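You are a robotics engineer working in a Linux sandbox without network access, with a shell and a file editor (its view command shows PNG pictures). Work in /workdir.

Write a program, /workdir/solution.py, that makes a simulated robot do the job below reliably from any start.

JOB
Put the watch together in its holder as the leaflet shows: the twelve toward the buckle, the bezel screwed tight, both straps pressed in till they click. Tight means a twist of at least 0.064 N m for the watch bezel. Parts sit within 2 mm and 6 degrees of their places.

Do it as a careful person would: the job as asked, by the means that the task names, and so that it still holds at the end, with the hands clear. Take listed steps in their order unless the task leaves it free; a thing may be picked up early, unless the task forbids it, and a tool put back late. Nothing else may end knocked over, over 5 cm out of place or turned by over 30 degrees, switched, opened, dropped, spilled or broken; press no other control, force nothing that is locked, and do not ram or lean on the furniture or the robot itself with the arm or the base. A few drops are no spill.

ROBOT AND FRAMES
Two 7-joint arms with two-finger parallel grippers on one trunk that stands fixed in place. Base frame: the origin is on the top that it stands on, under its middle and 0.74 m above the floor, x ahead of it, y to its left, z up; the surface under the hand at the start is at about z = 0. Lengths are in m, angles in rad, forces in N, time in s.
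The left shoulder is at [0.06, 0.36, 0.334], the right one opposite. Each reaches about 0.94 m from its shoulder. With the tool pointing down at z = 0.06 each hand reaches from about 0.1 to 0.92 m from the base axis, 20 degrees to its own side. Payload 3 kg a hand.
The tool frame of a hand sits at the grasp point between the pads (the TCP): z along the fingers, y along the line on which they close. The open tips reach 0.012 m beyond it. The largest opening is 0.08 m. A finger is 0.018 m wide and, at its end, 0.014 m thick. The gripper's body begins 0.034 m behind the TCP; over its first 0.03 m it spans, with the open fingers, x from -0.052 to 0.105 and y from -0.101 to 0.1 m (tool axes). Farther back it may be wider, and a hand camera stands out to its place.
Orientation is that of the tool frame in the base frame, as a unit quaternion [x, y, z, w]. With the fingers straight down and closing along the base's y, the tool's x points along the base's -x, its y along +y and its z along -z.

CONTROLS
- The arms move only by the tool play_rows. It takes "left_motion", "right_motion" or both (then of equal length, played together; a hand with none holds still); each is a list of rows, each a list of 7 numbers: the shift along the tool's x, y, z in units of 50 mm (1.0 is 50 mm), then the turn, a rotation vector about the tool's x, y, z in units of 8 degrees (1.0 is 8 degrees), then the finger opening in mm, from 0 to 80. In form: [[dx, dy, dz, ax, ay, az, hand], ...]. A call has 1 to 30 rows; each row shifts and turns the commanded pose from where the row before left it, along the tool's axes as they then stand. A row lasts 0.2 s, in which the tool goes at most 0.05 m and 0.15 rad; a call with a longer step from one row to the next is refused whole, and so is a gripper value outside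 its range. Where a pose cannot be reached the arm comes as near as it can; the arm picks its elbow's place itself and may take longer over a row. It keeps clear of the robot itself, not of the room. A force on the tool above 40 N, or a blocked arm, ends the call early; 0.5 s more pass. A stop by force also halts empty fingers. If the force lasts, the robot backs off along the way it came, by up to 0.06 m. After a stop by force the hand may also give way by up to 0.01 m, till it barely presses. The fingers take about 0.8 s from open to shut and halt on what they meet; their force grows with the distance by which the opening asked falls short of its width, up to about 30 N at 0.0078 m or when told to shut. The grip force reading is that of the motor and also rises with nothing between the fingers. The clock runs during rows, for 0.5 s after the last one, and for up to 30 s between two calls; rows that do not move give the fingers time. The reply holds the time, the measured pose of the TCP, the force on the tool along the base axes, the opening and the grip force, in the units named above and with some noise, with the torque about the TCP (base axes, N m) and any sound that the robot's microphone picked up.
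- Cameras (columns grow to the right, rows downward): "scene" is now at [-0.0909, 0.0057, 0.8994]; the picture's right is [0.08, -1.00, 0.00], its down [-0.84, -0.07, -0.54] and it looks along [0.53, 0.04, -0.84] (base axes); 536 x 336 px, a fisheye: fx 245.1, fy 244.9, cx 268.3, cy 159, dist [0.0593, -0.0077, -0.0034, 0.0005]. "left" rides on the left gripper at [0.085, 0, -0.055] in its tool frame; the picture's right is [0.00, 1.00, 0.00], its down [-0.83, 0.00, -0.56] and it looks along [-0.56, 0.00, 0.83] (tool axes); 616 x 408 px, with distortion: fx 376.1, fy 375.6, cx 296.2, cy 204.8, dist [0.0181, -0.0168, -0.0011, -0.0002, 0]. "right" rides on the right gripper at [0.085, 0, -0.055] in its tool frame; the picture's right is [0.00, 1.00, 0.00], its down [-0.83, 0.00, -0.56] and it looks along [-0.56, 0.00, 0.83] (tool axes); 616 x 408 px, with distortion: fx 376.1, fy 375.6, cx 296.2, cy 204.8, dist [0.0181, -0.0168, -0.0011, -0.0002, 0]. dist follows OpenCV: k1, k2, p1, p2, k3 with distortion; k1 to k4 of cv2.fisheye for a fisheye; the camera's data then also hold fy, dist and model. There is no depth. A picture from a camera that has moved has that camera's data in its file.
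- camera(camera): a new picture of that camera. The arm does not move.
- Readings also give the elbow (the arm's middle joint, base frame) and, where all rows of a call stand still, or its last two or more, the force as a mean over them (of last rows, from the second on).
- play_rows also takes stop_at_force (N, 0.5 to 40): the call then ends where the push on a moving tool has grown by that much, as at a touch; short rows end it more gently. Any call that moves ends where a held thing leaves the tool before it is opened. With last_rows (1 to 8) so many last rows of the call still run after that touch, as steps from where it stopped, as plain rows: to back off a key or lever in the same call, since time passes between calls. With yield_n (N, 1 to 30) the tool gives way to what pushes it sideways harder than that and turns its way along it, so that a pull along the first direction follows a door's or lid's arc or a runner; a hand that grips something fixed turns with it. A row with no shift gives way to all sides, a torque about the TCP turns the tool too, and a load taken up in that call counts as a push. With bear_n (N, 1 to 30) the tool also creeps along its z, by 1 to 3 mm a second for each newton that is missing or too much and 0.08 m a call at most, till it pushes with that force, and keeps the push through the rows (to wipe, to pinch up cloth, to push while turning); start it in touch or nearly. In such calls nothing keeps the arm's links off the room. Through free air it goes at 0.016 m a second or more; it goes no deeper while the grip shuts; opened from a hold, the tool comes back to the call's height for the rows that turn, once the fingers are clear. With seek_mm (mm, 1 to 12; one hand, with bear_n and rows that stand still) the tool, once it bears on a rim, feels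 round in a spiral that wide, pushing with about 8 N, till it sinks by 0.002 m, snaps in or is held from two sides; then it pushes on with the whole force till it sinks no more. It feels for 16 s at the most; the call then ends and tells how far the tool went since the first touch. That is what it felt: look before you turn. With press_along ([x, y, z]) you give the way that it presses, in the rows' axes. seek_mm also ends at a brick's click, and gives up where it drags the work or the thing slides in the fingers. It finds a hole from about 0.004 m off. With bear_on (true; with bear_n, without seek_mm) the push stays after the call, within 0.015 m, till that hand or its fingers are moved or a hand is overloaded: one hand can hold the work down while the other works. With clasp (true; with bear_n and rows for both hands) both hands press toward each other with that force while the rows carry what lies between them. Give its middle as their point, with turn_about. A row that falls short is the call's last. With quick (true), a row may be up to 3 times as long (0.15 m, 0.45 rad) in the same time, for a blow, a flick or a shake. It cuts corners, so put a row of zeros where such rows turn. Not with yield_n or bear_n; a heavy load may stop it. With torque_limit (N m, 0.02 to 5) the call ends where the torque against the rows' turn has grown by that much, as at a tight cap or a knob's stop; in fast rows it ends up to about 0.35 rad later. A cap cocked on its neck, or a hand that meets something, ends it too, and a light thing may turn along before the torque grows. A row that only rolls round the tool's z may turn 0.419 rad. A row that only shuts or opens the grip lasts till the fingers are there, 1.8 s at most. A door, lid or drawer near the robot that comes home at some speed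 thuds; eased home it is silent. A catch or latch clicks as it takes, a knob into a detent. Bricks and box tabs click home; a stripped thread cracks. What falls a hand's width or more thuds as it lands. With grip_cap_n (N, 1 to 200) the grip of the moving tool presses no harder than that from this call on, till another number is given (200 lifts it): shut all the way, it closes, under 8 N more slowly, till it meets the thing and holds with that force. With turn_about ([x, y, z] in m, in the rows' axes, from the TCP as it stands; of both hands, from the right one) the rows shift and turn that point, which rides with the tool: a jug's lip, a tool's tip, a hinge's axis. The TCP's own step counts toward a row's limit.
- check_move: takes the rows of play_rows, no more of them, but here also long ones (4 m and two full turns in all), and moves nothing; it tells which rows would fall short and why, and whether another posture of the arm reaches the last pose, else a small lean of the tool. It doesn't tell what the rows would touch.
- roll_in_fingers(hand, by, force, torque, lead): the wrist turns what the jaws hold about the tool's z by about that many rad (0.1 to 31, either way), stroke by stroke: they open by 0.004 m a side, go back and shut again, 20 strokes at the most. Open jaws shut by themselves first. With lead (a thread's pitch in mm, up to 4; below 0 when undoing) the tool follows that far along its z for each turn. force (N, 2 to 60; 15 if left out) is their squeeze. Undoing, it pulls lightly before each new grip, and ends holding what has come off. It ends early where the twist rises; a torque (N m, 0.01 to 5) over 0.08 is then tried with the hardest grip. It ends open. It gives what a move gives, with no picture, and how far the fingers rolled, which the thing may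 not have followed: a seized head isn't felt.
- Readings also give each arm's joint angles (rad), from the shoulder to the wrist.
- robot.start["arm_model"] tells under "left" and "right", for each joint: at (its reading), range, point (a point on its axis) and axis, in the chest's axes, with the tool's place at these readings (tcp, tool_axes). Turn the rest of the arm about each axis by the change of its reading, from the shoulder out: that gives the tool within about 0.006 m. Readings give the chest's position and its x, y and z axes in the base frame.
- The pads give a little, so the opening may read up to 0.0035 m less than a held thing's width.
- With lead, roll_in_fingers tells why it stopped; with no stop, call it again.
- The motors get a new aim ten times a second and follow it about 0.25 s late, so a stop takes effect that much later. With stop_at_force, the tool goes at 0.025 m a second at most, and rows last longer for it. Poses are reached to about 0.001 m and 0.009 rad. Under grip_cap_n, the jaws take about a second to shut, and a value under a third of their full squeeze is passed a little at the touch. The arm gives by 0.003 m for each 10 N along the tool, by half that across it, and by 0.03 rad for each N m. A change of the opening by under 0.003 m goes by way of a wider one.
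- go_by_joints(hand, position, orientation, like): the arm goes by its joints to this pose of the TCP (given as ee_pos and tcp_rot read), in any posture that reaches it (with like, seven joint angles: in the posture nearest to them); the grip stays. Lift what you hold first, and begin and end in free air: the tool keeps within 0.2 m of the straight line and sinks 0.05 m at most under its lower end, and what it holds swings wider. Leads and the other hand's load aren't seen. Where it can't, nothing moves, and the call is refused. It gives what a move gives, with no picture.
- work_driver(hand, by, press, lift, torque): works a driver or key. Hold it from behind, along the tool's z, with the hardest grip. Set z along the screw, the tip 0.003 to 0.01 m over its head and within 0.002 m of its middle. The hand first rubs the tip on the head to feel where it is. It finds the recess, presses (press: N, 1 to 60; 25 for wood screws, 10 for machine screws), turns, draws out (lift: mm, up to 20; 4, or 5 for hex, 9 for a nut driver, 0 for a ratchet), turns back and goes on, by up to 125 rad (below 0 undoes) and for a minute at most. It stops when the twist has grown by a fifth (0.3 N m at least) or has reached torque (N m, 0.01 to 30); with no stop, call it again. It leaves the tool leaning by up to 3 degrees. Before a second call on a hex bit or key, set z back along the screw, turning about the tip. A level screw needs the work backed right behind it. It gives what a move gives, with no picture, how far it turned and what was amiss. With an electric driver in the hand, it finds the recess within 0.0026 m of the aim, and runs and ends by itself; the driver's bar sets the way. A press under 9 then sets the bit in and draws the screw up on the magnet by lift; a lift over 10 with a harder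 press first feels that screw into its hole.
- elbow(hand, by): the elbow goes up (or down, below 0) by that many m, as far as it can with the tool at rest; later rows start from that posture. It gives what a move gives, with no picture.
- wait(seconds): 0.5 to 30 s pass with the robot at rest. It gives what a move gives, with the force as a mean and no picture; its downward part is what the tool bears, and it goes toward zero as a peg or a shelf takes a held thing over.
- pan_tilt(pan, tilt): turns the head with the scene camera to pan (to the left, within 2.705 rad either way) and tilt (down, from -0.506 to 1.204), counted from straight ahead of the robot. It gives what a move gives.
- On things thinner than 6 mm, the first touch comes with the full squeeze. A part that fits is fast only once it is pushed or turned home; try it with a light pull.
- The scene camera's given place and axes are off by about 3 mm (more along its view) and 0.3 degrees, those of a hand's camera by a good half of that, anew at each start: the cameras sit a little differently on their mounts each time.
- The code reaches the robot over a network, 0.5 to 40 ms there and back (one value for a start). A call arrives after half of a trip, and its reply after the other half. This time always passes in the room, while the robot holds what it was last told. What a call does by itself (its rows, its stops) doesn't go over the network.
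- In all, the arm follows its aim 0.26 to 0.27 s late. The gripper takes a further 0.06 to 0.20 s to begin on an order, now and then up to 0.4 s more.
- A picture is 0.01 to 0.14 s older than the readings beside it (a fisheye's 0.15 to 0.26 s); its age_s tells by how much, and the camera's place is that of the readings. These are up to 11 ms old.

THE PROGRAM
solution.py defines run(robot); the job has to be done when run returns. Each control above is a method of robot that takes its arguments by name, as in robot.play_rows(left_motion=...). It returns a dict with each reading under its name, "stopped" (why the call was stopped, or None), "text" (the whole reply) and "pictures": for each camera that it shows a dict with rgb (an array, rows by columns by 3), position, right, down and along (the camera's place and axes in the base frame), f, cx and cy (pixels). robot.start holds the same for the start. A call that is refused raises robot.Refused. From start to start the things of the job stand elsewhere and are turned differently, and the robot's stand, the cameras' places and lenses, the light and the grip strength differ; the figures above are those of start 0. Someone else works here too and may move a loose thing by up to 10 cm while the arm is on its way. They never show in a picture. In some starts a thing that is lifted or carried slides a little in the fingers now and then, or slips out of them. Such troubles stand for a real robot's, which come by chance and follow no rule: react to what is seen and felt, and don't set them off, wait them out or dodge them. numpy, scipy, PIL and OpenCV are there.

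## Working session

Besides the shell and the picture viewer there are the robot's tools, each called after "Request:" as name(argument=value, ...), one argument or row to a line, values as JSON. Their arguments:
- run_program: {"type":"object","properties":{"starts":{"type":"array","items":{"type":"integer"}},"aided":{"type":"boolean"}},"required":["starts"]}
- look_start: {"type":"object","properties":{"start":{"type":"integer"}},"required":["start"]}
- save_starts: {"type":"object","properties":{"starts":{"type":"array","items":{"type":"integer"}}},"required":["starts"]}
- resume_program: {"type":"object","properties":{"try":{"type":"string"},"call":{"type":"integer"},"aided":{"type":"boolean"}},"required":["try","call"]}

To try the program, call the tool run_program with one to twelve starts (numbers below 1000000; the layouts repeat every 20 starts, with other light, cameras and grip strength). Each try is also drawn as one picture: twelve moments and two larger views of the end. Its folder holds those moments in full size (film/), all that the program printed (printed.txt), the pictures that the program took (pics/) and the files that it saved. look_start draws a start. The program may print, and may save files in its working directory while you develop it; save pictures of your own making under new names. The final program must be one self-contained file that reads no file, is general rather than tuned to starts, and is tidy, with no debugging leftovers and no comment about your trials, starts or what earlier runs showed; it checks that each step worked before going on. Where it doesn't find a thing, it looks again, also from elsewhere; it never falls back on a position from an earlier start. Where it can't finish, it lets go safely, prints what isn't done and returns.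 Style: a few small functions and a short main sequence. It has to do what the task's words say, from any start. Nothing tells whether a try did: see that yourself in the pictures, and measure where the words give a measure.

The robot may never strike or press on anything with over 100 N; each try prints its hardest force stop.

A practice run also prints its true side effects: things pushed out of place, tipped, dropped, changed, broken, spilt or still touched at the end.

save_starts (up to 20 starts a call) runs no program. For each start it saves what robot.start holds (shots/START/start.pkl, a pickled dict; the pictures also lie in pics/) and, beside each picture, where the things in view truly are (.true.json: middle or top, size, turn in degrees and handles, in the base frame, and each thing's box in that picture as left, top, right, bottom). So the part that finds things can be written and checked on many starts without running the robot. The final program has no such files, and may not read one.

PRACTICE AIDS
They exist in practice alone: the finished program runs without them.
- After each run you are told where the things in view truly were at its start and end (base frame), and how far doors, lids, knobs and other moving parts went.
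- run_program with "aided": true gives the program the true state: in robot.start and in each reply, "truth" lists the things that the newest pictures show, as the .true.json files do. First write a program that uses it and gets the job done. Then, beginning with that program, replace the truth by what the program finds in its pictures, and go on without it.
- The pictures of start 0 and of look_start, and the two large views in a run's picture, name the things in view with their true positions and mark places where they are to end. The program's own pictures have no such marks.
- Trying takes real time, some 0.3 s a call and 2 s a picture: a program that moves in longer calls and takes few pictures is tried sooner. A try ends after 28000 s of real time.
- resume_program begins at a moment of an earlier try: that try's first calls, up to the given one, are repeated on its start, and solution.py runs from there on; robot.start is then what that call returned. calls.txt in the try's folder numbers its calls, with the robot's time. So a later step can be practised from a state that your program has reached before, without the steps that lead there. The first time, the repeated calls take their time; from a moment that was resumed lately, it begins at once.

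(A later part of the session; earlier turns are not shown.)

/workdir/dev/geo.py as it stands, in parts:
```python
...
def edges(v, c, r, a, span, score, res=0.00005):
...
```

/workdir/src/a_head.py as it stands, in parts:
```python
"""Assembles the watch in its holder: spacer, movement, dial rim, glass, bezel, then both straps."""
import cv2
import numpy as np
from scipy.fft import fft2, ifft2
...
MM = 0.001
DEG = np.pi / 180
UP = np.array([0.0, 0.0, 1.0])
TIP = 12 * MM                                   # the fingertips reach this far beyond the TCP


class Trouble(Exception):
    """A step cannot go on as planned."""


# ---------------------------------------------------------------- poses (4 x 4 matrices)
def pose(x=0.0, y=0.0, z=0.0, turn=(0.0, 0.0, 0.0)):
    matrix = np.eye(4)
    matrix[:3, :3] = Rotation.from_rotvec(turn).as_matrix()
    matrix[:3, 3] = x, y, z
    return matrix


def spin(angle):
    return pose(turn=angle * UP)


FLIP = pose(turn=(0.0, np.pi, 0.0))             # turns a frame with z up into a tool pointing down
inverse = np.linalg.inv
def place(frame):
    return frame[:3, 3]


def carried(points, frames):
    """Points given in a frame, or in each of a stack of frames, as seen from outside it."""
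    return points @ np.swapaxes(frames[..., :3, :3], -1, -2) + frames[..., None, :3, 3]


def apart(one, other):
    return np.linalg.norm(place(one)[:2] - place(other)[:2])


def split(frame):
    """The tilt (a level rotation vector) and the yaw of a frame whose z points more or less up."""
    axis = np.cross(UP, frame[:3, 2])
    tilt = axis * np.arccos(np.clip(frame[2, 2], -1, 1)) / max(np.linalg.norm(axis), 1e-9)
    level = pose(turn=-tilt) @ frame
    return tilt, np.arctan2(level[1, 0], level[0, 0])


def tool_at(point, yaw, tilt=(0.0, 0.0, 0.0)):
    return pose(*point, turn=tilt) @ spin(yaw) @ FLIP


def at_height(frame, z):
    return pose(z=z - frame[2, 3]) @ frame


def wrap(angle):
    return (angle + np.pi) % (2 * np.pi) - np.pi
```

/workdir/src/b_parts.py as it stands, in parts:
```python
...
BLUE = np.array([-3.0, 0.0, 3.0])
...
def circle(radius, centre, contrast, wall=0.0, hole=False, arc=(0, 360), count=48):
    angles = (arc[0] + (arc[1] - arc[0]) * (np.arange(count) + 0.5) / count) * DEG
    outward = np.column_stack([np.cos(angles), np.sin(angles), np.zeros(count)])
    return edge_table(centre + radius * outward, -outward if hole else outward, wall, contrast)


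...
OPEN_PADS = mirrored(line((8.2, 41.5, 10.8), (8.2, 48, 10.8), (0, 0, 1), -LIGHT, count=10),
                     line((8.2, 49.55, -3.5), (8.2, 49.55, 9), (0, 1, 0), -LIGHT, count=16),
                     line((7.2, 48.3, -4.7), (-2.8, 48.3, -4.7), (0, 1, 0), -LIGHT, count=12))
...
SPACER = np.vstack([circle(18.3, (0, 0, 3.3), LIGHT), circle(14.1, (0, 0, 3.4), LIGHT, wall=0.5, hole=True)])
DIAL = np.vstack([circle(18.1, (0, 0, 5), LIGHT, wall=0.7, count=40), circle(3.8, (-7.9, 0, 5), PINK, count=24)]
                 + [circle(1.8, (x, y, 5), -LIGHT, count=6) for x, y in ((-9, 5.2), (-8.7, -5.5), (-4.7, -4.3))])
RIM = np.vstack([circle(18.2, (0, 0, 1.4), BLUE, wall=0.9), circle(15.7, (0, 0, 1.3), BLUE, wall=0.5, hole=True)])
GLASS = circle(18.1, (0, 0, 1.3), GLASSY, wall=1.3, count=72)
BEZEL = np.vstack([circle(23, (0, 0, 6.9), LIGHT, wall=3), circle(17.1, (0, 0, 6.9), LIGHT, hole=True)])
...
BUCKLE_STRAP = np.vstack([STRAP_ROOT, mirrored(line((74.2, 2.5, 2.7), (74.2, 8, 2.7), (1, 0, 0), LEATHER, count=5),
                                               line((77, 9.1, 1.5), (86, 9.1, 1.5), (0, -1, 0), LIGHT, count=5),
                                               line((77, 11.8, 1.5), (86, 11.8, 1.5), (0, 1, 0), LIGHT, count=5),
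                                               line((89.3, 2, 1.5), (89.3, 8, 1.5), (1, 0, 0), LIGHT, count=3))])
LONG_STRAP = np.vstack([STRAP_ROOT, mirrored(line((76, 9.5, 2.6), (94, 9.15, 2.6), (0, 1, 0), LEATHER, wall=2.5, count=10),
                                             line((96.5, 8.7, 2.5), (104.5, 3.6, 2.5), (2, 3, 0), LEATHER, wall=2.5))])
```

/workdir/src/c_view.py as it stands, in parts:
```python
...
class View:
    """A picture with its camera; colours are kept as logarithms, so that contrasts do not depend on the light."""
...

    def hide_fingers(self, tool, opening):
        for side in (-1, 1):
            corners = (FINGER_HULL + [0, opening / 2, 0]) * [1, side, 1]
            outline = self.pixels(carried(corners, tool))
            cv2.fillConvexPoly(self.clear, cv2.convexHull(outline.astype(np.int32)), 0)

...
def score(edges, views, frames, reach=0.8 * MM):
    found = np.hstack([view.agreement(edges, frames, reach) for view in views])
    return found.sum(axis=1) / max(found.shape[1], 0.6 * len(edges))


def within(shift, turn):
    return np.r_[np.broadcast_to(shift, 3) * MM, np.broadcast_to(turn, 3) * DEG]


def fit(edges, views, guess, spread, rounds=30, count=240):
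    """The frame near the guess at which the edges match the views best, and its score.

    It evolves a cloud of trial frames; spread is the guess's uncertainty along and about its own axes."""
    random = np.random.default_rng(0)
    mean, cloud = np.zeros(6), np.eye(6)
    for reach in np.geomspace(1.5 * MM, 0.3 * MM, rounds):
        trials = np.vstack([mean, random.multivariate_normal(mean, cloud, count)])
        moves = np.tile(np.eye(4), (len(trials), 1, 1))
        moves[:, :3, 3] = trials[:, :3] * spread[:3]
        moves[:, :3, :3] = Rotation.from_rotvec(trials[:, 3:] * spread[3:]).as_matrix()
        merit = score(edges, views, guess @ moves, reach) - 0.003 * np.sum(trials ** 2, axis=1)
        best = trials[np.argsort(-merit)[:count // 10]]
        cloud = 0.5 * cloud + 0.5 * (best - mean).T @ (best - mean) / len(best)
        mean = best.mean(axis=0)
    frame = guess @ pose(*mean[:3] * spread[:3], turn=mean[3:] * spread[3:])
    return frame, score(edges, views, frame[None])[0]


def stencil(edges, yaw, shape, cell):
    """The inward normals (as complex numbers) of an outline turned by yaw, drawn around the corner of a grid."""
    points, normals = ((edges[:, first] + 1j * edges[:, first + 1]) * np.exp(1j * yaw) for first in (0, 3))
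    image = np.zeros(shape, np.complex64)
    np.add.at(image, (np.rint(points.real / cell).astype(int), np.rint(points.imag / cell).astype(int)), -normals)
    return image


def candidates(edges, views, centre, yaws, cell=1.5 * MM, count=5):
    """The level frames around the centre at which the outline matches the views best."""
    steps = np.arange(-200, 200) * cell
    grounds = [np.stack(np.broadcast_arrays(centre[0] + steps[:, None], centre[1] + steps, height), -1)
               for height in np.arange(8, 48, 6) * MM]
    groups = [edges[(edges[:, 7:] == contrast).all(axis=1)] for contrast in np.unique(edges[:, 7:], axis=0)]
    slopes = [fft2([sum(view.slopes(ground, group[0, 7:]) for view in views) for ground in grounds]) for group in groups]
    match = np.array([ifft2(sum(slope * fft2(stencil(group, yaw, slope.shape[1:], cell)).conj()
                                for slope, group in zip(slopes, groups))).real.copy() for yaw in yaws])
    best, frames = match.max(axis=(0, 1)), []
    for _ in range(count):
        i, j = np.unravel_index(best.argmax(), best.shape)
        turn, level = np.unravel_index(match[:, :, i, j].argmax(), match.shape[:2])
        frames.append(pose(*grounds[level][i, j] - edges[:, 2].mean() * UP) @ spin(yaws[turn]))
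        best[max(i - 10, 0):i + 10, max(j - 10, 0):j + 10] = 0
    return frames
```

```bash
cd /workdir && python - <<'E'
s=open('src/c_view.py').read()
a=s.index("def fit("); b=s.index("def stencil")
s=s[:a]+'''def fit(edges, views, guess, spread, pivot=None, rounds=30, count=240):
    """The frame near the guess at which the edges match the views best, and its score.

    It evolves a cloud of trial frames; spread is the guess's uncertainty along and about the pivot's axes."""
    pivot = guess @ pose(*edges[:, :3].mean(axis=0)) if pivot is None else pivot
    random = np.random.default_rng(0)
    mean, cloud = np.zeros(6), np.eye(6)

    def frames(trials):
        moves = np.tile(np.eye(4), (len(trials), 1, 1))
        moves[:, :3, 3] = trials[:, :3] * spread[:3]
        moves[:, :3, :3] = Rotation.from_rotvec(trials[:, 3:] * spread[3:]).as_matrix()
        return pivot @ moves @ (inverse(pivot) @ guess)

    for reach in np.geomspace(1.5 * MM, 0.3 * MM, rounds):
        trials = np.vstack([mean, random.multivariate_normal(mean, cloud, count)])
        merit = score(edges, views, frames(trials), reach) - 0.003 * np.sum(trials ** 2, axis=1)
        best = trials[np.argsort(-merit)[:count // 10]]
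        cloud = 0.5 * cloud + 0.5 * (best - mean).T @ (best - mean) / len(best)
        mean = best.mean(axis=0)
    return frames(mean[None])[0], score(edges, views, frames(mean[None]))[0]


'''+s[b:]
s=s.replace("np.arange(8, 48, 6)","np.arange(2, 48, 6)")
s=s.replace('''    def hide_fingers(self, tool, opening):''','''    def seen_from(self, frame):
        """The same picture, taken by a camera at another frame."""
        view = copy(self)
        view.frame = frame
        return view

    def hide_fingers(self, tool, opening):''')
open('src/c_view.py','w').write(s)
s=open('src/a_head.py').read()
s=s.replace("import cv2\n","from copy import copy\nfrom dataclasses import dataclass\n\nimport cv2\n")
open('src/a_head.py','w').write(s)
E
cat > src/d_arm.py <<'E'


# ---------------------------------------------------------------- the arms

class Arm:
    def __init__(self, robot, side):
        self.robot, self.side = robot, side
        self.sign = 1 if side == 'right' else -1
        self.shoulder = np.array([0.06, -0.36 * self.sign])
        self.reply = robot.start
        self.width = 80.0
        self.mount, self.trust = None, -1.0
        self.calibrate(View(robot.start['pictures'][side]))

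    def read(self, name):
        return self.reply[f'{self.side}_{name}']

    def tool(self):
        return pose(*self.read('ee_pos'), turn=Rotation.from_quat(self.read('tcp_rot')).as_rotvec())

    def calibrate(self, view):
        """Finds how the camera sits on the hand, from where it sees the wide open fingers."""
        tool, quality = fit(OPEN_PADS, [view], self.tool(), within(2.5, 0.2), pivot=self.tool(), rounds=40)
        if quality > self.trust:
            self.mount, self.trust = inverse(tool) @ view.frame, quality

    def look(self):
        view = View(self.robot.camera(camera=self.side)['pictures'][self.side])
        if self.trust < 0.85 and self.width == 80:
            self.calibrate(view)
        view.frame = self.tool() @ self.mount
        view.hide_fingers(self.tool(), self.read('opening'))
        return view

    def bearing(self, point):
        dx, dy = point[:2] - self.shoulder
        return np.arctan2(dy, dx)

    def state(self, tool):
        """Place, tilt and yaw of a tool pose, the yaw counted within the travel of the wrist."""
        tilt, yaw = split(tool @ FLIP)
        middle = self.sign * 125 * DEG
        return np.r_[place(tool), tilt, middle + wrap(yaw - middle)]

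    def strain(self, tool):
        """How far the wrist is from its easiest turn."""
        return abs(self.state(tool)[6] - self.sign * 90 * DEG)

    def rows(self, goals, step, turn=0.12):
        rows, here = [], self.tool()
        for goal in goals:
            start, end = self.state(here), self.state(goal)
            change = end - start
            count = max(np.linalg.norm(change[:3]) / step, np.linalg.norm(change[3:]) / turn, 1)
            for state in np.linspace(start, end, int(np.ceil(count)) + 1)[1:]:
                there = tool_at(state[:3], state[6], state[3:6])
                move = inverse(here) @ there
                roll = Rotation.from_matrix(move[:3, :3]).as_rotvec()
                rows.append(np.r_[place(move) / (50 * MM), roll / (8 * DEG), self.width].tolist())
                here = there
        return rows

    def reaches(self, *goals):
        rows = self.rows(goals, step=0.15, turn=0.6)
        return 'every row is in reach' in self.robot.check_move(**{f'{self.side}_motion': rows})['text']

    def play(self, rows, rest=1, **options):
        """Plays the rows and some still ones; tells why they were stopped, if they were."""
        rows = rows + [[0.0] * 6 + [self.width]] * rest
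        for first in range(0, len(rows), 30):
            self.reply = self.robot.play_rows(**{f'{self.side}_motion': rows[first:first + 30]}, **options)
            if self.reply['stopped']:
                break
        if 'left the tool' in (self.reply['stopped'] or ''):
            raise Trouble('it slipped out of the fingers')
        return self.reply['stopped']

    def move(self, *goals, step=0.04):
        stopped = self.play(self.rows(goals, step))
        if stopped or np.linalg.norm(place(self.tool()) - place(goals[-1])) > 12 * MM:
            raise Trouble(f'the {self.side} hand did not get where it should ({stopped})')

    def feel(self, goal, force=3.0, step=3 * MM):
        """Goes slowly to the goal; tells whether something was touched on the way."""
        return bool(self.play(self.rows([goal], step), stop_at_force=force))

    def settle(self, goal, tolerance, tries=12):
        """Small corrections till the TCP is within so many mm of the goal along each of its axes."""
        for _ in range(tries):
            error = place(inverse(self.tool()) @ goal)
            off = np.abs(error) > np.multiply(tolerance, MM)
            if not off.any():
                break
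            shift = off * np.sign(error) * np.maximum(0.7 * np.abs(error), 0.3 * MM)
            self.move(self.tool() @ pose(*shift))

    def rise(self, height=CLEAR):
        if self.tool()[2, 3] < height - 5 * MM:
            self.move(at_height(self.tool(), height), step=0.015)

    def grip(self, width, rest=1, **options):
        self.width = float(width)
        self.play([], rest, **options)

    def swing(self, tool, like):
        self.reply = self.robot.go_by_joints(
            hand=self.side, position=place(tool).tolist(),
            orientation=Rotation.from_matrix(tool[:3, :3]).as_quat().tolist(), like=[float(q) for q in like])
        if self.reply['stopped']:
            raise Trouble(f'the {self.side} arm was stopped ({self.reply["stopped"]})')

    def park(self, facing=None):
        """Up and out of the way, with the narrow side of the shoulder toward the given point."""
        if self.tool()[2, 3] < 0.3:
            self.move(at_height(self.tool(), 0.36))
        turn = 0.0 if facing is None else self.sign * self.bearing(facing)
        self.swing(tool_at((0.40, -0.42 * self.sign, 0.58), 0.0), [turn, -0.6, -turn, 2.0, 0.0, 1.7, 0.0])

    def come(self, point):
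        """From the parking place to high above the point."""
        turn = self.sign * self.bearing(point)
        self.swing(tool_at((*point[:2], 0.34), self.sign * 90 * DEG), [turn, -0.2, 0.0, 2.3, 0.0, 1.0, turn - 90 * DEG])
E
cat > src/e_bench.py <<'E'


# ---------------------------------------------------------------- finding things

@dataclass(eq=False)
class Thing:
    name: str
    outline: np.ndarray
    round: bool = False                 # it looks the same however it is turned
    seat: np.ndarray = None             # its place in the case's frame
    grip: tuple = (0.0, 0.0)            # where the fingertips hold it: mm along its x and above its underside
    width: float = 36.0                 # mm between the fingers
    squeeze: float = 5.0
    turns: tuple = tuple(range(0, 360, 15))
    leans: tuple = (0,)                 # of the hand, back toward the robot
    inset: np.ndarray = None            # what shows of it once it is in its seat
    frame: np.ndarray = None            # where it was seen last
    home: np.ndarray = None             # where it was seen first, in the case's frame


class Bench:
    """The board with the case and the loose parts, one arm at work and the other one parked."""

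    def __init__(self, robot, parts):
        self.robot, self.parts = robot, parts
        self.arm, self.idle = Arm(robot, 'right'), Arm(robot, 'left')
        self.case = Thing('case', CASE)
        self.middle = None
        self.holding = False

    def find_board(self):
        for pan, tilt in ((0.15, 1.15), (-0.3, 1.0), (0.6, 1.0), (0.0, 0.7)):
            self.robot.pan_tilt(pan=pan, tilt=tilt)
            views = [View(self.robot.camera(camera='scene')['pictures']['scene'])]
            frame = candidates(MAT, views, (0.35, 0.0), np.arange(0, 180, 10) * DEG, cell=4 * MM)[0]
            if score(MAT, views, frame[None], reach=6 * MM)[0] > 0.3:
                self.middle = place(at_height(frame, 0.0))
                return
        raise Trouble('the board is not in sight')

    def prepare(self):
        """Parks the arms, finds the board and takes stock of what lies on it."""
        self.arm.park()
        self.idle.park()
        self.find_board()
        self.arm.come(self.middle + STATIONS[0])
        views = self.survey(STATIONS[0])
        self.case.frame = self.search(self.case, views)
        if not self.locate(self.case):
            raise Trouble('the case is not in sight')
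        for part in sorted(self.parts, key=lambda part: part.outline is GLASS):
            part.frame = self.search(part, views)

    def choose(self, routes):
        """The index of the first of the routes (lists of tool poses) that an arm can follow; brings that arm out."""
        for last in (self.holding, True):
            options = routes(self.arm)
            for attempt in range(2):
                for route in options[:1 if attempt == 0 else None]:
                    if self.arm.reaches(*route):
                        return route
                self.idle.park(facing=place(options[0][0]))
            if last:
                raise Trouble('it is out of reach')
            self.arm.park(facing=place(options[0][0]))
            self.arm, self.idle = self.idle, self.arm
            self.arm.come(self.middle + STATIONS[0])

    def pictures(self, routes):
        self.arm.rise()
        views = []
        for tool in self.choose(routes):
            self.arm.move(tool)
            views.append(self.arm.look())
        return views

    def survey(self, station):
        """Two views from above that take in the whole board."""
        self.arm.rise(0.2)
        return self.pictures(lambda arm: [[tool_at(self.middle + station, arm.sign * yaw * DEG) @ pose(y=y) for y in (-0.06, 0.06)]
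                                          for yaw in (180, 135, 90)])

    def close_up(self, thing):
        """Two near views of a thing, from where the hand keeps clear of the leaflet behind the board."""
        x, y, _ = carried(thing.outline[:, :3], thing.frame).mean(axis=0)
        x = min(x, self.middle[0] + 0.04)
        return self.pictures(lambda arm: [[tool_at((x + out, y, CLEAR), arm.sign * yaw * DEG) @ pose(-0.02, side) for side in (-0.035, 0.035)]
                                          for yaw in (90, 135, 45, 180, 0) for out in (0.0, 0.035)])

    def search(self, thing, views):
        """The best match in the views. The places of other things do not count for a disc: they look too much alike."""
        taken = []
        if thing.inset is not None or thing.outline is GLASS:
            taken = [self.case.frame] + [self.case.frame @ part.home for part in self.parts if part is not thing and part.home is not None]
        yaws = [split(self.case.frame)[1]] if thing.round else np.arange(0, 360, 10) * DEG
        fits = [fit(thing.outline, views, guess, within((2, 2, 4), (8, 8, 0 if thing.round else 6)), rounds=16, count=120)
                for guess in candidates(thing.outline, views, self.middle, yaws, count=8)]
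        fits = [(frame, quality) for frame, quality in fits if quality > 0.35 and all(apart(frame, other) > 12 * MM for other in taken)]
        if not fits:
            return None
        frame = max(fits, key=lambda found: found[1])[0]
        if thing.home is None and thing is not self.case:
            thing.home = inverse(self.case.frame) @ frame
        return frame

    def refine(self, thing, views):
        """Corrects a thing's frame from near views; tells whether it is there."""
        for shift, turn in ((2.5, 4), (7, 15)):
            tilt = 0 if thing is self.case else turn
            guess = tool_at(place(thing.frame), split(thing.frame)[1]) @ FLIP if thing is self.case else thing.frame
            frame, quality = fit(thing.outline, views, guess, within(shift, (tilt, tilt, 0 if thing.round else turn)))
            if quality > GOOD:
                thing.frame = frame
                return True
        return False

    def locate(self, thing):
        """Looks closely where the thing was, else searches from one station after the other; tells whether it is found."""
        if thing.frame is not None and self.refine(thing, self.close_up(thing)):
            return True
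        for station in STATIONS:
            views = self.survey(station)
            if thing is not self.case:
                case = self.search(self.case, views)
                if case is not None and score(CASE, views, case[None])[0] > 0.6:
                    self.case.frame = case
            frame = self.search(thing, views)
            if frame is not None:
                thing.frame = frame
                if self.refine(thing, self.close_up(thing)):
                    return True
        return False
E
```

```text
(no output)
```

```bash
cd /workdir && python - <<'E'
s=open('src/a_head.py').read()
s=s.replace('''beyond the TCP

''','''beyond the TCP
CLEAR = 0.09                                    # at this height of the TCP the hand passes over everything on the board
GOOD = 0.65                                     # an outline that scores more is taken as recognised
TIGHT = 0.15                                    # N m on the bezel, well over the 0.064 asked for
STATIONS = np.array([(0.06, 0.0, 0.25), (0.02, 0.12, 0.25), (0.02, -0.12, 0.25), (-0.03, 0.0, 0.3)])   # from the board's middle

''',1)
open('src/a_head.py','w').write(s)
s=open('src/b_parts.py').read()
s+='''
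# What shows of the rings and the dial against the copper, once they are in the case.
SPACER_INSET = circle(14, (0, 0, 3.6), BLUE, wall=1, hole=True)
DIAL_INSET = np.vstack([circle(18, (0, 0, 5), BLUE, count=24), DIAL[40:]])
BEZEL_INSET = circle(17, (0, 0, 6.9), -BLUE, wall=1.5, hole=True)
'''
open('src/b_parts.py','w').write(s)
s=open('src/d_arm.py').read()
s=s.replace('''    def calibrate(self''','''    def holding(self):
        return self.width == 0 and self.read('opening') > 10 * MM

    def calibrate(self''')
open('src/d_arm.py','w').write(s)
s=open('src/e_bench.py').read()
a=s.index("@dataclass"); b=s.index("class Bench")
s=s[:a]+'''@dataclass(eq=False)
class Thing:
    name: str
    outline: np.ndarray
    inset: np.ndarray = None            # what shows of it in its seat
    seat: np.ndarray = None             # its place in the case's frame
    mount: Callable = None              # puts it there from the hand
    check: Callable = None              # tells whether it is there
    round: bool = False                 # it looks the same however it is turned
    grip: tuple = (0.0, 0.0, 0.0)       # where the fingertips hold it, mm in its own frame
    width: float = 36.0                 # mm between the fingers
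    squeeze: float = 5.0                # N
    turns: tuple = tuple(range(0, 360, 15))     # of the hand on it, degrees
    leans: tuple = (0,)                 # of the hand back toward the robot, degrees, the best first
    frame: np.ndarray = None            # where it was seen last
    home: np.ndarray = None             # where it was seen first, in the case's frame
    held: np.ndarray = None             # how it lies in the tool's frame
    fast: bool = False                  # it was felt to be screwed or clicked home


'''+s[b:]
s=s.replace("        self.holding = False\n","")
a=s.index("    def choose"); b=s.index("    def pictures")
s=s[:a]+'''    def choose(self, routes):
        """The first of routes(arm), lists of tool poses, that the arm can follow; failing that, the arms change over."""
        for may_change in (not self.arm.holding(), False):
            options = routes(self.arm)
            if self.arm.reaches(*options[0]):
                return options[0]
            self.idle.park(facing=place(options[0][0]))
            for route in options:
                if self.arm.reaches(*route):
                    return route
            if not may_change:
                raise Trouble('it is out of reach')
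            self.arm.park(facing=place(options[0][0]))
            self.arm, self.idle = self.idle, self.arm
            self.arm.come(self.middle + STATIONS[0])

'''+s[b:]
a=s.index('        """The best match in the views.'); b=s.index("        yaws = [split")
s=s[:a]+'''        """The best match in the views. The glass looks like any pale disc, so it is not sought where other parts have been."""
        taken = [self.case.frame] if thing.mount is drop_in else []
        if thing.outline is GLASS:
            taken += [self.case.frame @ part.home for part in self.parts if part is not thing and part.home is not None]
'''+s[b:]
s=s.replace('''        self.case.frame = self.search(self.case, views)
        if not self.locate(self.case):
            raise Trouble('the case is not in sight')
''','''        self.case.frame = self.search(self.case, views)
        self.view_case()
''')
s=s.replace('''            guess = tool_at(place(thing.frame), split(thing.frame)[1]) @ FLIP if thing is self.case else thing.frame
''','''            guess = level(thing.frame) if thing is self.case else thing.frame
''')
s=s.replace('''        """Looks closely where the thing was, else searches from one station after the other; tells whether it is found."""
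        if thing.frame is not None and self.refine(thing, self.close_up(thing)):
            return True
''','''        """Looks closely where the thing was, else searches from one station after the other; gives the near views, if it is found."""
        if thing.frame is not None and self.refine(thing, near := self.close_up(thing)):
            return near
''').replace('''                if self.refine(thing, self.close_up(thing)):
                    return True
        return False
''','''                if self.refine(thing, near := self.close_up(thing)):
                    return near
        return None

    def view_case(self):
        views = self.locate(self.case)
        if not views:
            raise Trouble('the case is not in sight')
        return views
''')
open('src/e_bench.py','w').write(s)
s=open('src/a_head.py').read()
s=s.replace("from dataclasses import dataclass\n","from dataclasses import dataclass\nfrom typing import Callable\n")
s=s.replace('''def tool_at(''','''def level(frame):
    return pose(*place(frame)) @ spin(split(frame)[1])


def tool_at(''').replace('''def wrap(''','''def raised(frame, millimetres):
    return pose(z=millimetres * MM) @ frame


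def wrap(''')
open('src/a_head.py','w').write(s)
E
cat > src/f_steps.py <<'E'


# ---------------------------------------------------------------- picking up and letting go

def grasp_routes(arm, part, seat):
    """Ways to take a part to its seat, the easiest first. The jaws close level, and share a tilt between picking and placing."""
    ways = []
    for lean in part.leans:
        for turn in part.turns:
            hold = pose(*np.multiply(part.grip, MM)) @ spin(turn * DEG) @ FLIP
            axes = (part.frame @ hold)[:3, :3]
            hold = hold @ pose(turn=(-np.sign(axes[0, 1]) * lean * DEG, -np.arcsin(axes[2, 0]) / 2, 0)) @ pose(z=-TIP)
            pick, put = part.frame @ hold, seat @ hold
            rank = (round(abs(axes[2, 1]) / 0.25), -lean, arm.strain(pick) + arm.strain(put))
            ways.append((rank, [at_height(pick, CLEAR), pick, at_height(pick, CLEAR), at_height(put, CLEAR), put]))
    return [route for _, route in sorted(ways, key=lambda way: way[0])]


def pick_up(bench, part):
    over, grasp = bench.choose(lambda arm: grasp_routes(arm, part, bench.case.frame @ part.seat))[:2]
    arm = bench.arm
    arm.width = part.width + 14
    arm.move(over, raised(grasp, 16))
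    if arm.feel(grasp):
        if arm.tool()[2, 3] > grasp[2, 3] + 5 * MM:
            raise Trouble('something is in the way of the fingers')
        grasp = at_height(grasp, arm.tool()[2, 3] + 0.7 * MM)
    arm.settle(grasp, (1.0, 0.5, 0.7))
    arm.grip(0, grip_cap_n=part.squeeze)
    if abs(arm.read('opening') / MM - part.width) > 2.5:
        arm.grip(part.width + 14)
        raise Trouble('the fingers did not close on it')
    part.held = inverse(arm.tool()) @ part.frame
    arm.move(at_height(arm.tool(), CLEAR), step=8 * MM)


def aim(bench, part):
    """The tool pose that seats the held part, from a fresh look at the case and at how the part lies in the fingers."""
    views = [view.seen_from(bench.arm.mount) for view in bench.view_case()]
    spread = within((2.5, 0.5, 2.5), (1.5, 6, 0 if part.round else 2))
    held, quality = fit(part.outline, views, part.held, spread, pivot=pose(z=0.8 * TIP))
    if quality > 0.5:
        part.held = held
    return bench.case.frame @ part.seat @ inverse(part.held)


def approach(arm, tool, tolerance, tries=12):
    arm.move(at_height(tool, CLEAR), raised(tool, 6), step=0.02)
    arm.settle(raised(tool, 6), 1.2)
    arm.move(tool, step=2 * MM)
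    arm.settle(tool, tolerance, tries)


def let_go(arm, part):
    arm.grip(part.width + 10)
    arm.rise()


def put_back(arm, part):
    tool = part.frame @ inverse(part.held)
    arm.rise()
    arm.move(at_height(tool, CLEAR))
    arm.feel(tool)
    let_go(arm, part)


# ---------------------------------------------------------------- the parts that lie loose in the case

def tips_at(tool, height):
    """The tool moved up or down till the lowest corner of its fingertips is at this height."""
    lowest = carried(np.array([(9 * MM, 0, TIP), (-9 * MM, 0, TIP)]), tool)[:, 2].min()
    return pose(z=height - lowest) @ tool


def drop_in(bench, part):
    """The fingers do not fit into the case, so they let the part go just over its mouth."""
    low = tips_at(aim(bench, part), bench.case.frame[2, 3] + 1.5 * MM)
    approach(bench.arm, raised(low, 3), (0.8, 0.8, 1.5))
    if not bench.arm.feel(low, step=1.5 * MM):
        bench.arm.settle(low, (0.8, 0.8, 1.0))
    let_go(bench.arm, part)


def over_case(bench, yaw, millimetres):
    return tips_at(tool_at(place(bench.case.frame), bench.arm.sign * yaw * DEG), bench.case.frame[2, 3] + millimetres * MM)


def nudge(bench):
    """Draws the fingertips together just over the mouth, to push in a part that hangs on its edge."""
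    bench.view_case()
    for yaw in (45, 135):
        tool = over_case(bench, yaw, 1.0)
        bench.arm.width = 72.0
        approach(bench.arm, raised(tool, 10), 1.0)
        bench.arm.feel(tool, step=1.5 * MM)
        bench.arm.grip(35, grip_cap_n=3)
        bench.arm.grip(50)
        bench.arm.rise()


def looks_seated(bench, part):
    views = bench.view_case()
    seat = bench.case.frame @ part.seat
    frame, quality = fit(part.inset, views, seat, within(1.2, (3, 3, 0 if part.round else 4)))
    error = inverse(seat) @ frame
    return quality > 0.5 and np.linalg.norm(place(error)) < 2 * MM and Rotation.from_matrix(error[:3, :3]).magnitude() < 6 * DEG


def feels_seated(bench, part):
    """The glass hardly shows, so the shut fingers feel whether its top is level with the mouth."""
    bench.view_case()
    arm = bench.arm
    arm.width = 0.0
    approach(arm, over_case(bench, 90, 7), 1.0)
    arm.feel(over_case(bench, 90, -3), force=2.5, step=1 * MM)
    top = arm.tool()[2, 3] - over_case(bench, 90, 0)[2, 3]
    arm.rise()
    arm.grip(60)
    return -0.9 * MM < top < 1.7 * MM


# ---------------------------------------------------------------- the bezel and the straps

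def screw_on(bench, part):
    arm, tool = bench.arm, aim(bench, part)
    approach(arm, raised(tool, 7), (0.4, 0.4, 1.0), tries=25)
    arm.play([], rest=10, bear_n=4)
    if arm.tool()[2, 3] > raised(tool, 4.5)[2, 3]:
        raise Trouble('it does not go onto the thread')
    arm.reply = arm.robot.roll_in_fingers(hand=arm.side, by=18, force=15, torque=TIGHT, lead=1)
    part.fast = 'twist' in (arm.reply['stopped'] or '')
    arm.width = 72.0
    arm.rise()


def press_in(bench, part):
    """Presses the rolled end down between the lugs, each time a little to another side, till it clicks."""
    arm, tool = bench.arm, aim(bench, part)
    seat = bench.case.frame @ part.seat
    approach(arm, raised(tool, 9), (0.6, 0.6, 1.5))
    for along, across in ((0, 0), (0, 0.7), (0, -0.7), (-1, 0)):
        goal = seat @ pose(along * MM, across * MM) @ inverse(seat) @ tool
        arm.move(raised(goal, 5.5), step=2 * MM)
        arm.settle(raised(goal, 5.5), (0.5, 0.3, 1.0), tries=25)
        arm.feel(raised(goal, -3), force=5, step=1.5 * MM)
        if 'snap' in str(arm.reply.get('heard')):
            part.fast = True
            let_go(arm, part)
            return
    raise Trouble('it does not click in')


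def is_fast(bench, part):
    return part.fast and looks_seated(bench, part)
E
cat > src/g_main.py <<'E'


# ---------------------------------------------------------------- the job

def watch_parts():
    """The parts in the order of the leaflet."""
    strap = dict(mount=press_in, check=is_fast, grip=(24, 0, -1.5), width=20, squeeze=20, turns=(0, 180), leans=(12, 8, 4, 0))
    lugs = pose(25.3 * MM, 0, -10 * MM)
    return [
        Thing('spacer ring', SPACER, SPACER_INSET, pose(z=-9 * MM), drop_in, looks_seated, round=True, grip=(0, 0, -1)),
        Thing('movement', DIAL, DIAL_INSET, pose(z=-9 * MM), drop_in, looks_seated, grip=(0, 0, 1)),
        Thing('dial rim', RIM, RIM, pose(z=-4 * MM), drop_in, looks_seated, round=True, grip=(0, 0, -2)),
        Thing('glass', GLASS, None, pose(z=-2 * MM), drop_in, feels_seated, round=True, grip=(0, 0, -2)),
        Thing('bezel', BEZEL, BEZEL_INSET, pose(z=-5 * MM), screw_on, is_fast, round=True, grip=(0, 0, 3.3), width=47, squeeze=15),
        Thing('buckle strap', BUCKLE_STRAP, BUCKLE_STRAP, lugs, **strap),
        Thing('long strap', LONG_STRAP, LONG_STRAP, spin(np.pi) @ lugs, **strap)]


def assemble(bench, part):
    for _ in range(6):
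        try:
            if not bench.arm.holding() and bench.locate(part):
                pick_up(bench, part)
            if bench.arm.holding():
                part.mount(bench, part)
            elif part.mount is drop_in:
                nudge(bench)
        except Trouble as trouble:
            print(f'{part.name}: {trouble}; trying again')
            bench.arm.rise()
        if not bench.arm.holding() and part.check(bench, part):
            return
    raise Trouble(f'the {part.name} could not be fitted')


def run(robot):
    parts = watch_parts()
    bench, undone = Bench(robot, parts), list(parts)
    try:
        bench.prepare()
        while undone:
            assemble(bench, undone[0])
            undone.pop(0)
        print('The watch is together.')
    except (Trouble, robot.Refused) as trouble:
        print(f'Stopped: {trouble}. Not done: {", ".join(part.name for part in undone)}.')
    try:
        if bench.arm.holding():
            put_back(bench.arm, undone[0])
        bench.arm.park()
    except (Trouble, robot.Refused) as trouble:
        print(f'The hand could not be drawn back: {trouble}.')
E
cat > dev/harness.py <<'E'


# ======== development harness
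import pickle as _pickle, time as _time, sys as _sys
np.set_printoptions(suppress=True, linewidth=220, precision=1, sign=' ')
_LOG = open('log.txt', 'w'); _SHOTS = []; _ST = dict(n=0, truth={}, t=0, pics=0)
def _log(*a): print(f"[{_ST['n']:3d} {_ST['t']:4.0f}s]", *a, file=_LOG, flush=True)
def _desc(f):
    t, y = split(f if f[2, 2] > 0 else f @ FLIP); return np.r_[place(f) * 1000, t[:2] / DEG, y / DEG]
class _Spy:
    def __init__(s, r): s._r = r; s.start = r.start; s.Refused = r.Refused
    def __getattr__(s, k):
        def call(**kw):
            _ST['n'] += 1
            out = getattr(s._r, k)(**kw)
            _ST['t'] = out.get('t', _ST['t'])
            if out.get('stopped') or out.get('heard'):
                side = 'left' if 'left_motion' in kw or kw.get('hand') == 'left' else 'right'
                _log('   ', k, (out.get('stopped') or '')[:110], 'HEARD', out.get('heard'), np.array(out[side + '_ee_pos']) * 1000, out[side + '_force'], out.get('fingers rolled', ''))
            for t in out.get('truth') or []:
                if 'size' in t and 'leaflet' not in t['name']:
                    v = np.r_[np.array(t['centre']) * 1000, t['yaw'], t['tilt']]
                    if t['name'] not in _ST['truth'] or np.abs(v - _ST['truth'][t['name']]).max() > 1.1:
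                        if t['name'] in _ST['truth']: _log('        truth', t['name'], v)
                        _ST['truth'][t['name']] = v
            return out
        return call
def _name(E): return next((k for k, v in globals().items() if v is E and k.isupper()), '?')
_fit = fit
def fit(edges, views, guess, spread, pivot=None, **kw):
    f, q = _fit(edges, views, guess, spread, pivot, **kw)
    if 'count' not in kw:
        d = inverse(guess) @ f
        hand = pivot is not None and edges is not OPEN_PADS
        _log('  fit', _name(edges), 'IN HAND' if hand else _desc(f), f'q={q:.2f}', 'moved', (place(f) - place(guess)) * 1000,
             (guess[:3, :3] @ Rotation.from_matrix(d[:3, :3]).as_rotvec()) / DEG, f'q0={score(edges, views, guess[None])[0]:.2f}')
        _SHOTS.append(dict(fit=_name(edges), views=[v.picture.get('_id') for v in views], guess=guess, frame=f, hand=hand, q=q, n=_ST['n']))
    return f, q
_look = Arm.look
def _look2(self):
    v = _look(self); v.picture['_id'] = len(_SHOTS)
    p = dict(v.picture); p['rgb'] = cv2.imencode('.png', p['rgb'])[1]
    _SHOTS.append(dict(pic=p, tool=self.tool(), mount=self.mount, opening=self.read('opening'), side=self.side, n=_ST['n']))
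    return v
Arm.look = _look2
def _wrap(owner, name):
    f = owner[name] if isinstance(owner, dict) else getattr(owner, name)
    def g(*a, **k):
        n0 = _ST['n']
        if name not in ('settle', 'feel', 'grip'): _log('>', name, *[x.name for x in a if isinstance(x, Thing)])
        r = f(*a, **k)
        if name in ('settle', 'feel'): _log('   ', name, a[0].side, _ST['n'] - n0, 'calls, err', place(inverse(a[1]) @ a[0].tool()) * 1000, 'at', _desc(a[0].tool()), r or '')
        elif name == 'grip': _log('    grip', a[1], a[0].read('opening'), a[0].read('finger_force'), a[0].read('force'))
        elif isinstance(r, (bool, np.bool_)): _log('<', name, r)
        elif name == 'search': _log('<', name, None if r is None else _desc(r))
        return r
    if isinstance(owner, dict): owner[name] = g
    else: setattr(owner, name, g)
for _n in ('settle', 'feel', 'grip', 'come'): _wrap(Arm, _n)
for _n in ('survey', 'search'): _wrap(Bench, _n)
for _n in ('pick_up', 'drop_in', 'nudge', 'looks_seated', 'feels_seated', 'screw_on', 'press_in', 'put_back'): _wrap(globals(), _n)
_run = run
def run(robot):
    t0 = _time.time()
    try: _run(_Spy(robot))
    finally:
        _pickle.dump(_SHOTS, open('shots.pkl', 'wb'))
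        print('calls', _ST['n'], 'robot s', round(_ST['t']), 'real s', round(_time.time() - t0))
E
cat > build.sh <<'E'
#!/bin/sh
cd /workdir
cat src/*.py > solution.py
[ "$1" = final ] || cat dev/harness.py >> solution.py
python -c "import ast;ast.parse(open('solution.py').read())" && wc -l solution.py
E
chmod +x build.sh && ./build.sh && cd /tmp && python -c "exec(open('/workdir/solution.py').read()); print(len(watch_parts()))"
```

```text
819 solution.py
7
```

Request:
run_program(
  starts=[28,100],
  aided=true,
)

```text
start 28: the program ran to its end; ended at 646 s after 368 calls; force stops 0; side effects: none; picture: runs/023_start28/film.png
truly, at the start (base frame, m): watch movement middle [0.303, 0.2, 0.026], turned -115.0 degrees; watch bezel middle [0.243, -0.068, 0.027], turned -90.0 degrees; buckle strap middle [0.367, -0.013, 0.024], turned -90.0 degrees; long watch strap middle [0.367, 0.211, 0.023], turned -90.0 degrees; watch leaflet middle [0.552, 0.184, 0.133], turned -89.0 degrees; watch board middle [0.288, 0.1, 0.018], turned -90.0 degrees
truly, at the end (base frame, m): watch bezel middle [0.238, 0.1, 0.04], turned -91.0 degrees; buckle strap middle [0.424, 0.378, 0.003], turned -95.0 degrees; long watch strap middle [0.367, 0.211, 0.023], turned -90.0 degrees
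buckle strap: it slipped out of the fingers; trying again
Stopped: the buckle strap could not be fitted. Not done: buckle strap, long strap.
calls 368 robot s 646 real s 979

start 100: the program ran to its end; ended at 610 s after 403 calls; force stops 0; side effects: none; picture: runs/023_start100/film.png
truly, at the start (base frame, m): watch movement middle [0.303, 0.1, 0.026], turned -115.0 degrees; watch bezel middle [0.243, -0.168, 0.027], turned -90.0 degrees; buckle strap middle [0.367, -0.113, 0.024], turned -90.0 degrees; long watch strap middle [0.367, 0.111, 0.023], turned -90.0 degrees; watch leaflet middle [0.549, -0.047, 0.133], turned -81.0 degrees; purple display cloth middle [0.487, -0.548, 0.034]; cloth basket middle [0.423, -0.5, 0.04], turned -90.0 degrees
truly, at the end (base frame, m): watch bezel middle [0.238, -0.006, 0.042], turned 78.0 degrees; buckle strap middle [0.368, -0.117, 0.024], turned -90.0 degrees; long watch strap middle [0.367, 0.107, 0.023], turned -90.0 degrees
Stopped: the bezel could not be fitted. Not done: bezel, buckle strap, long strap.
calls 403 robot s 610 real s 906
```

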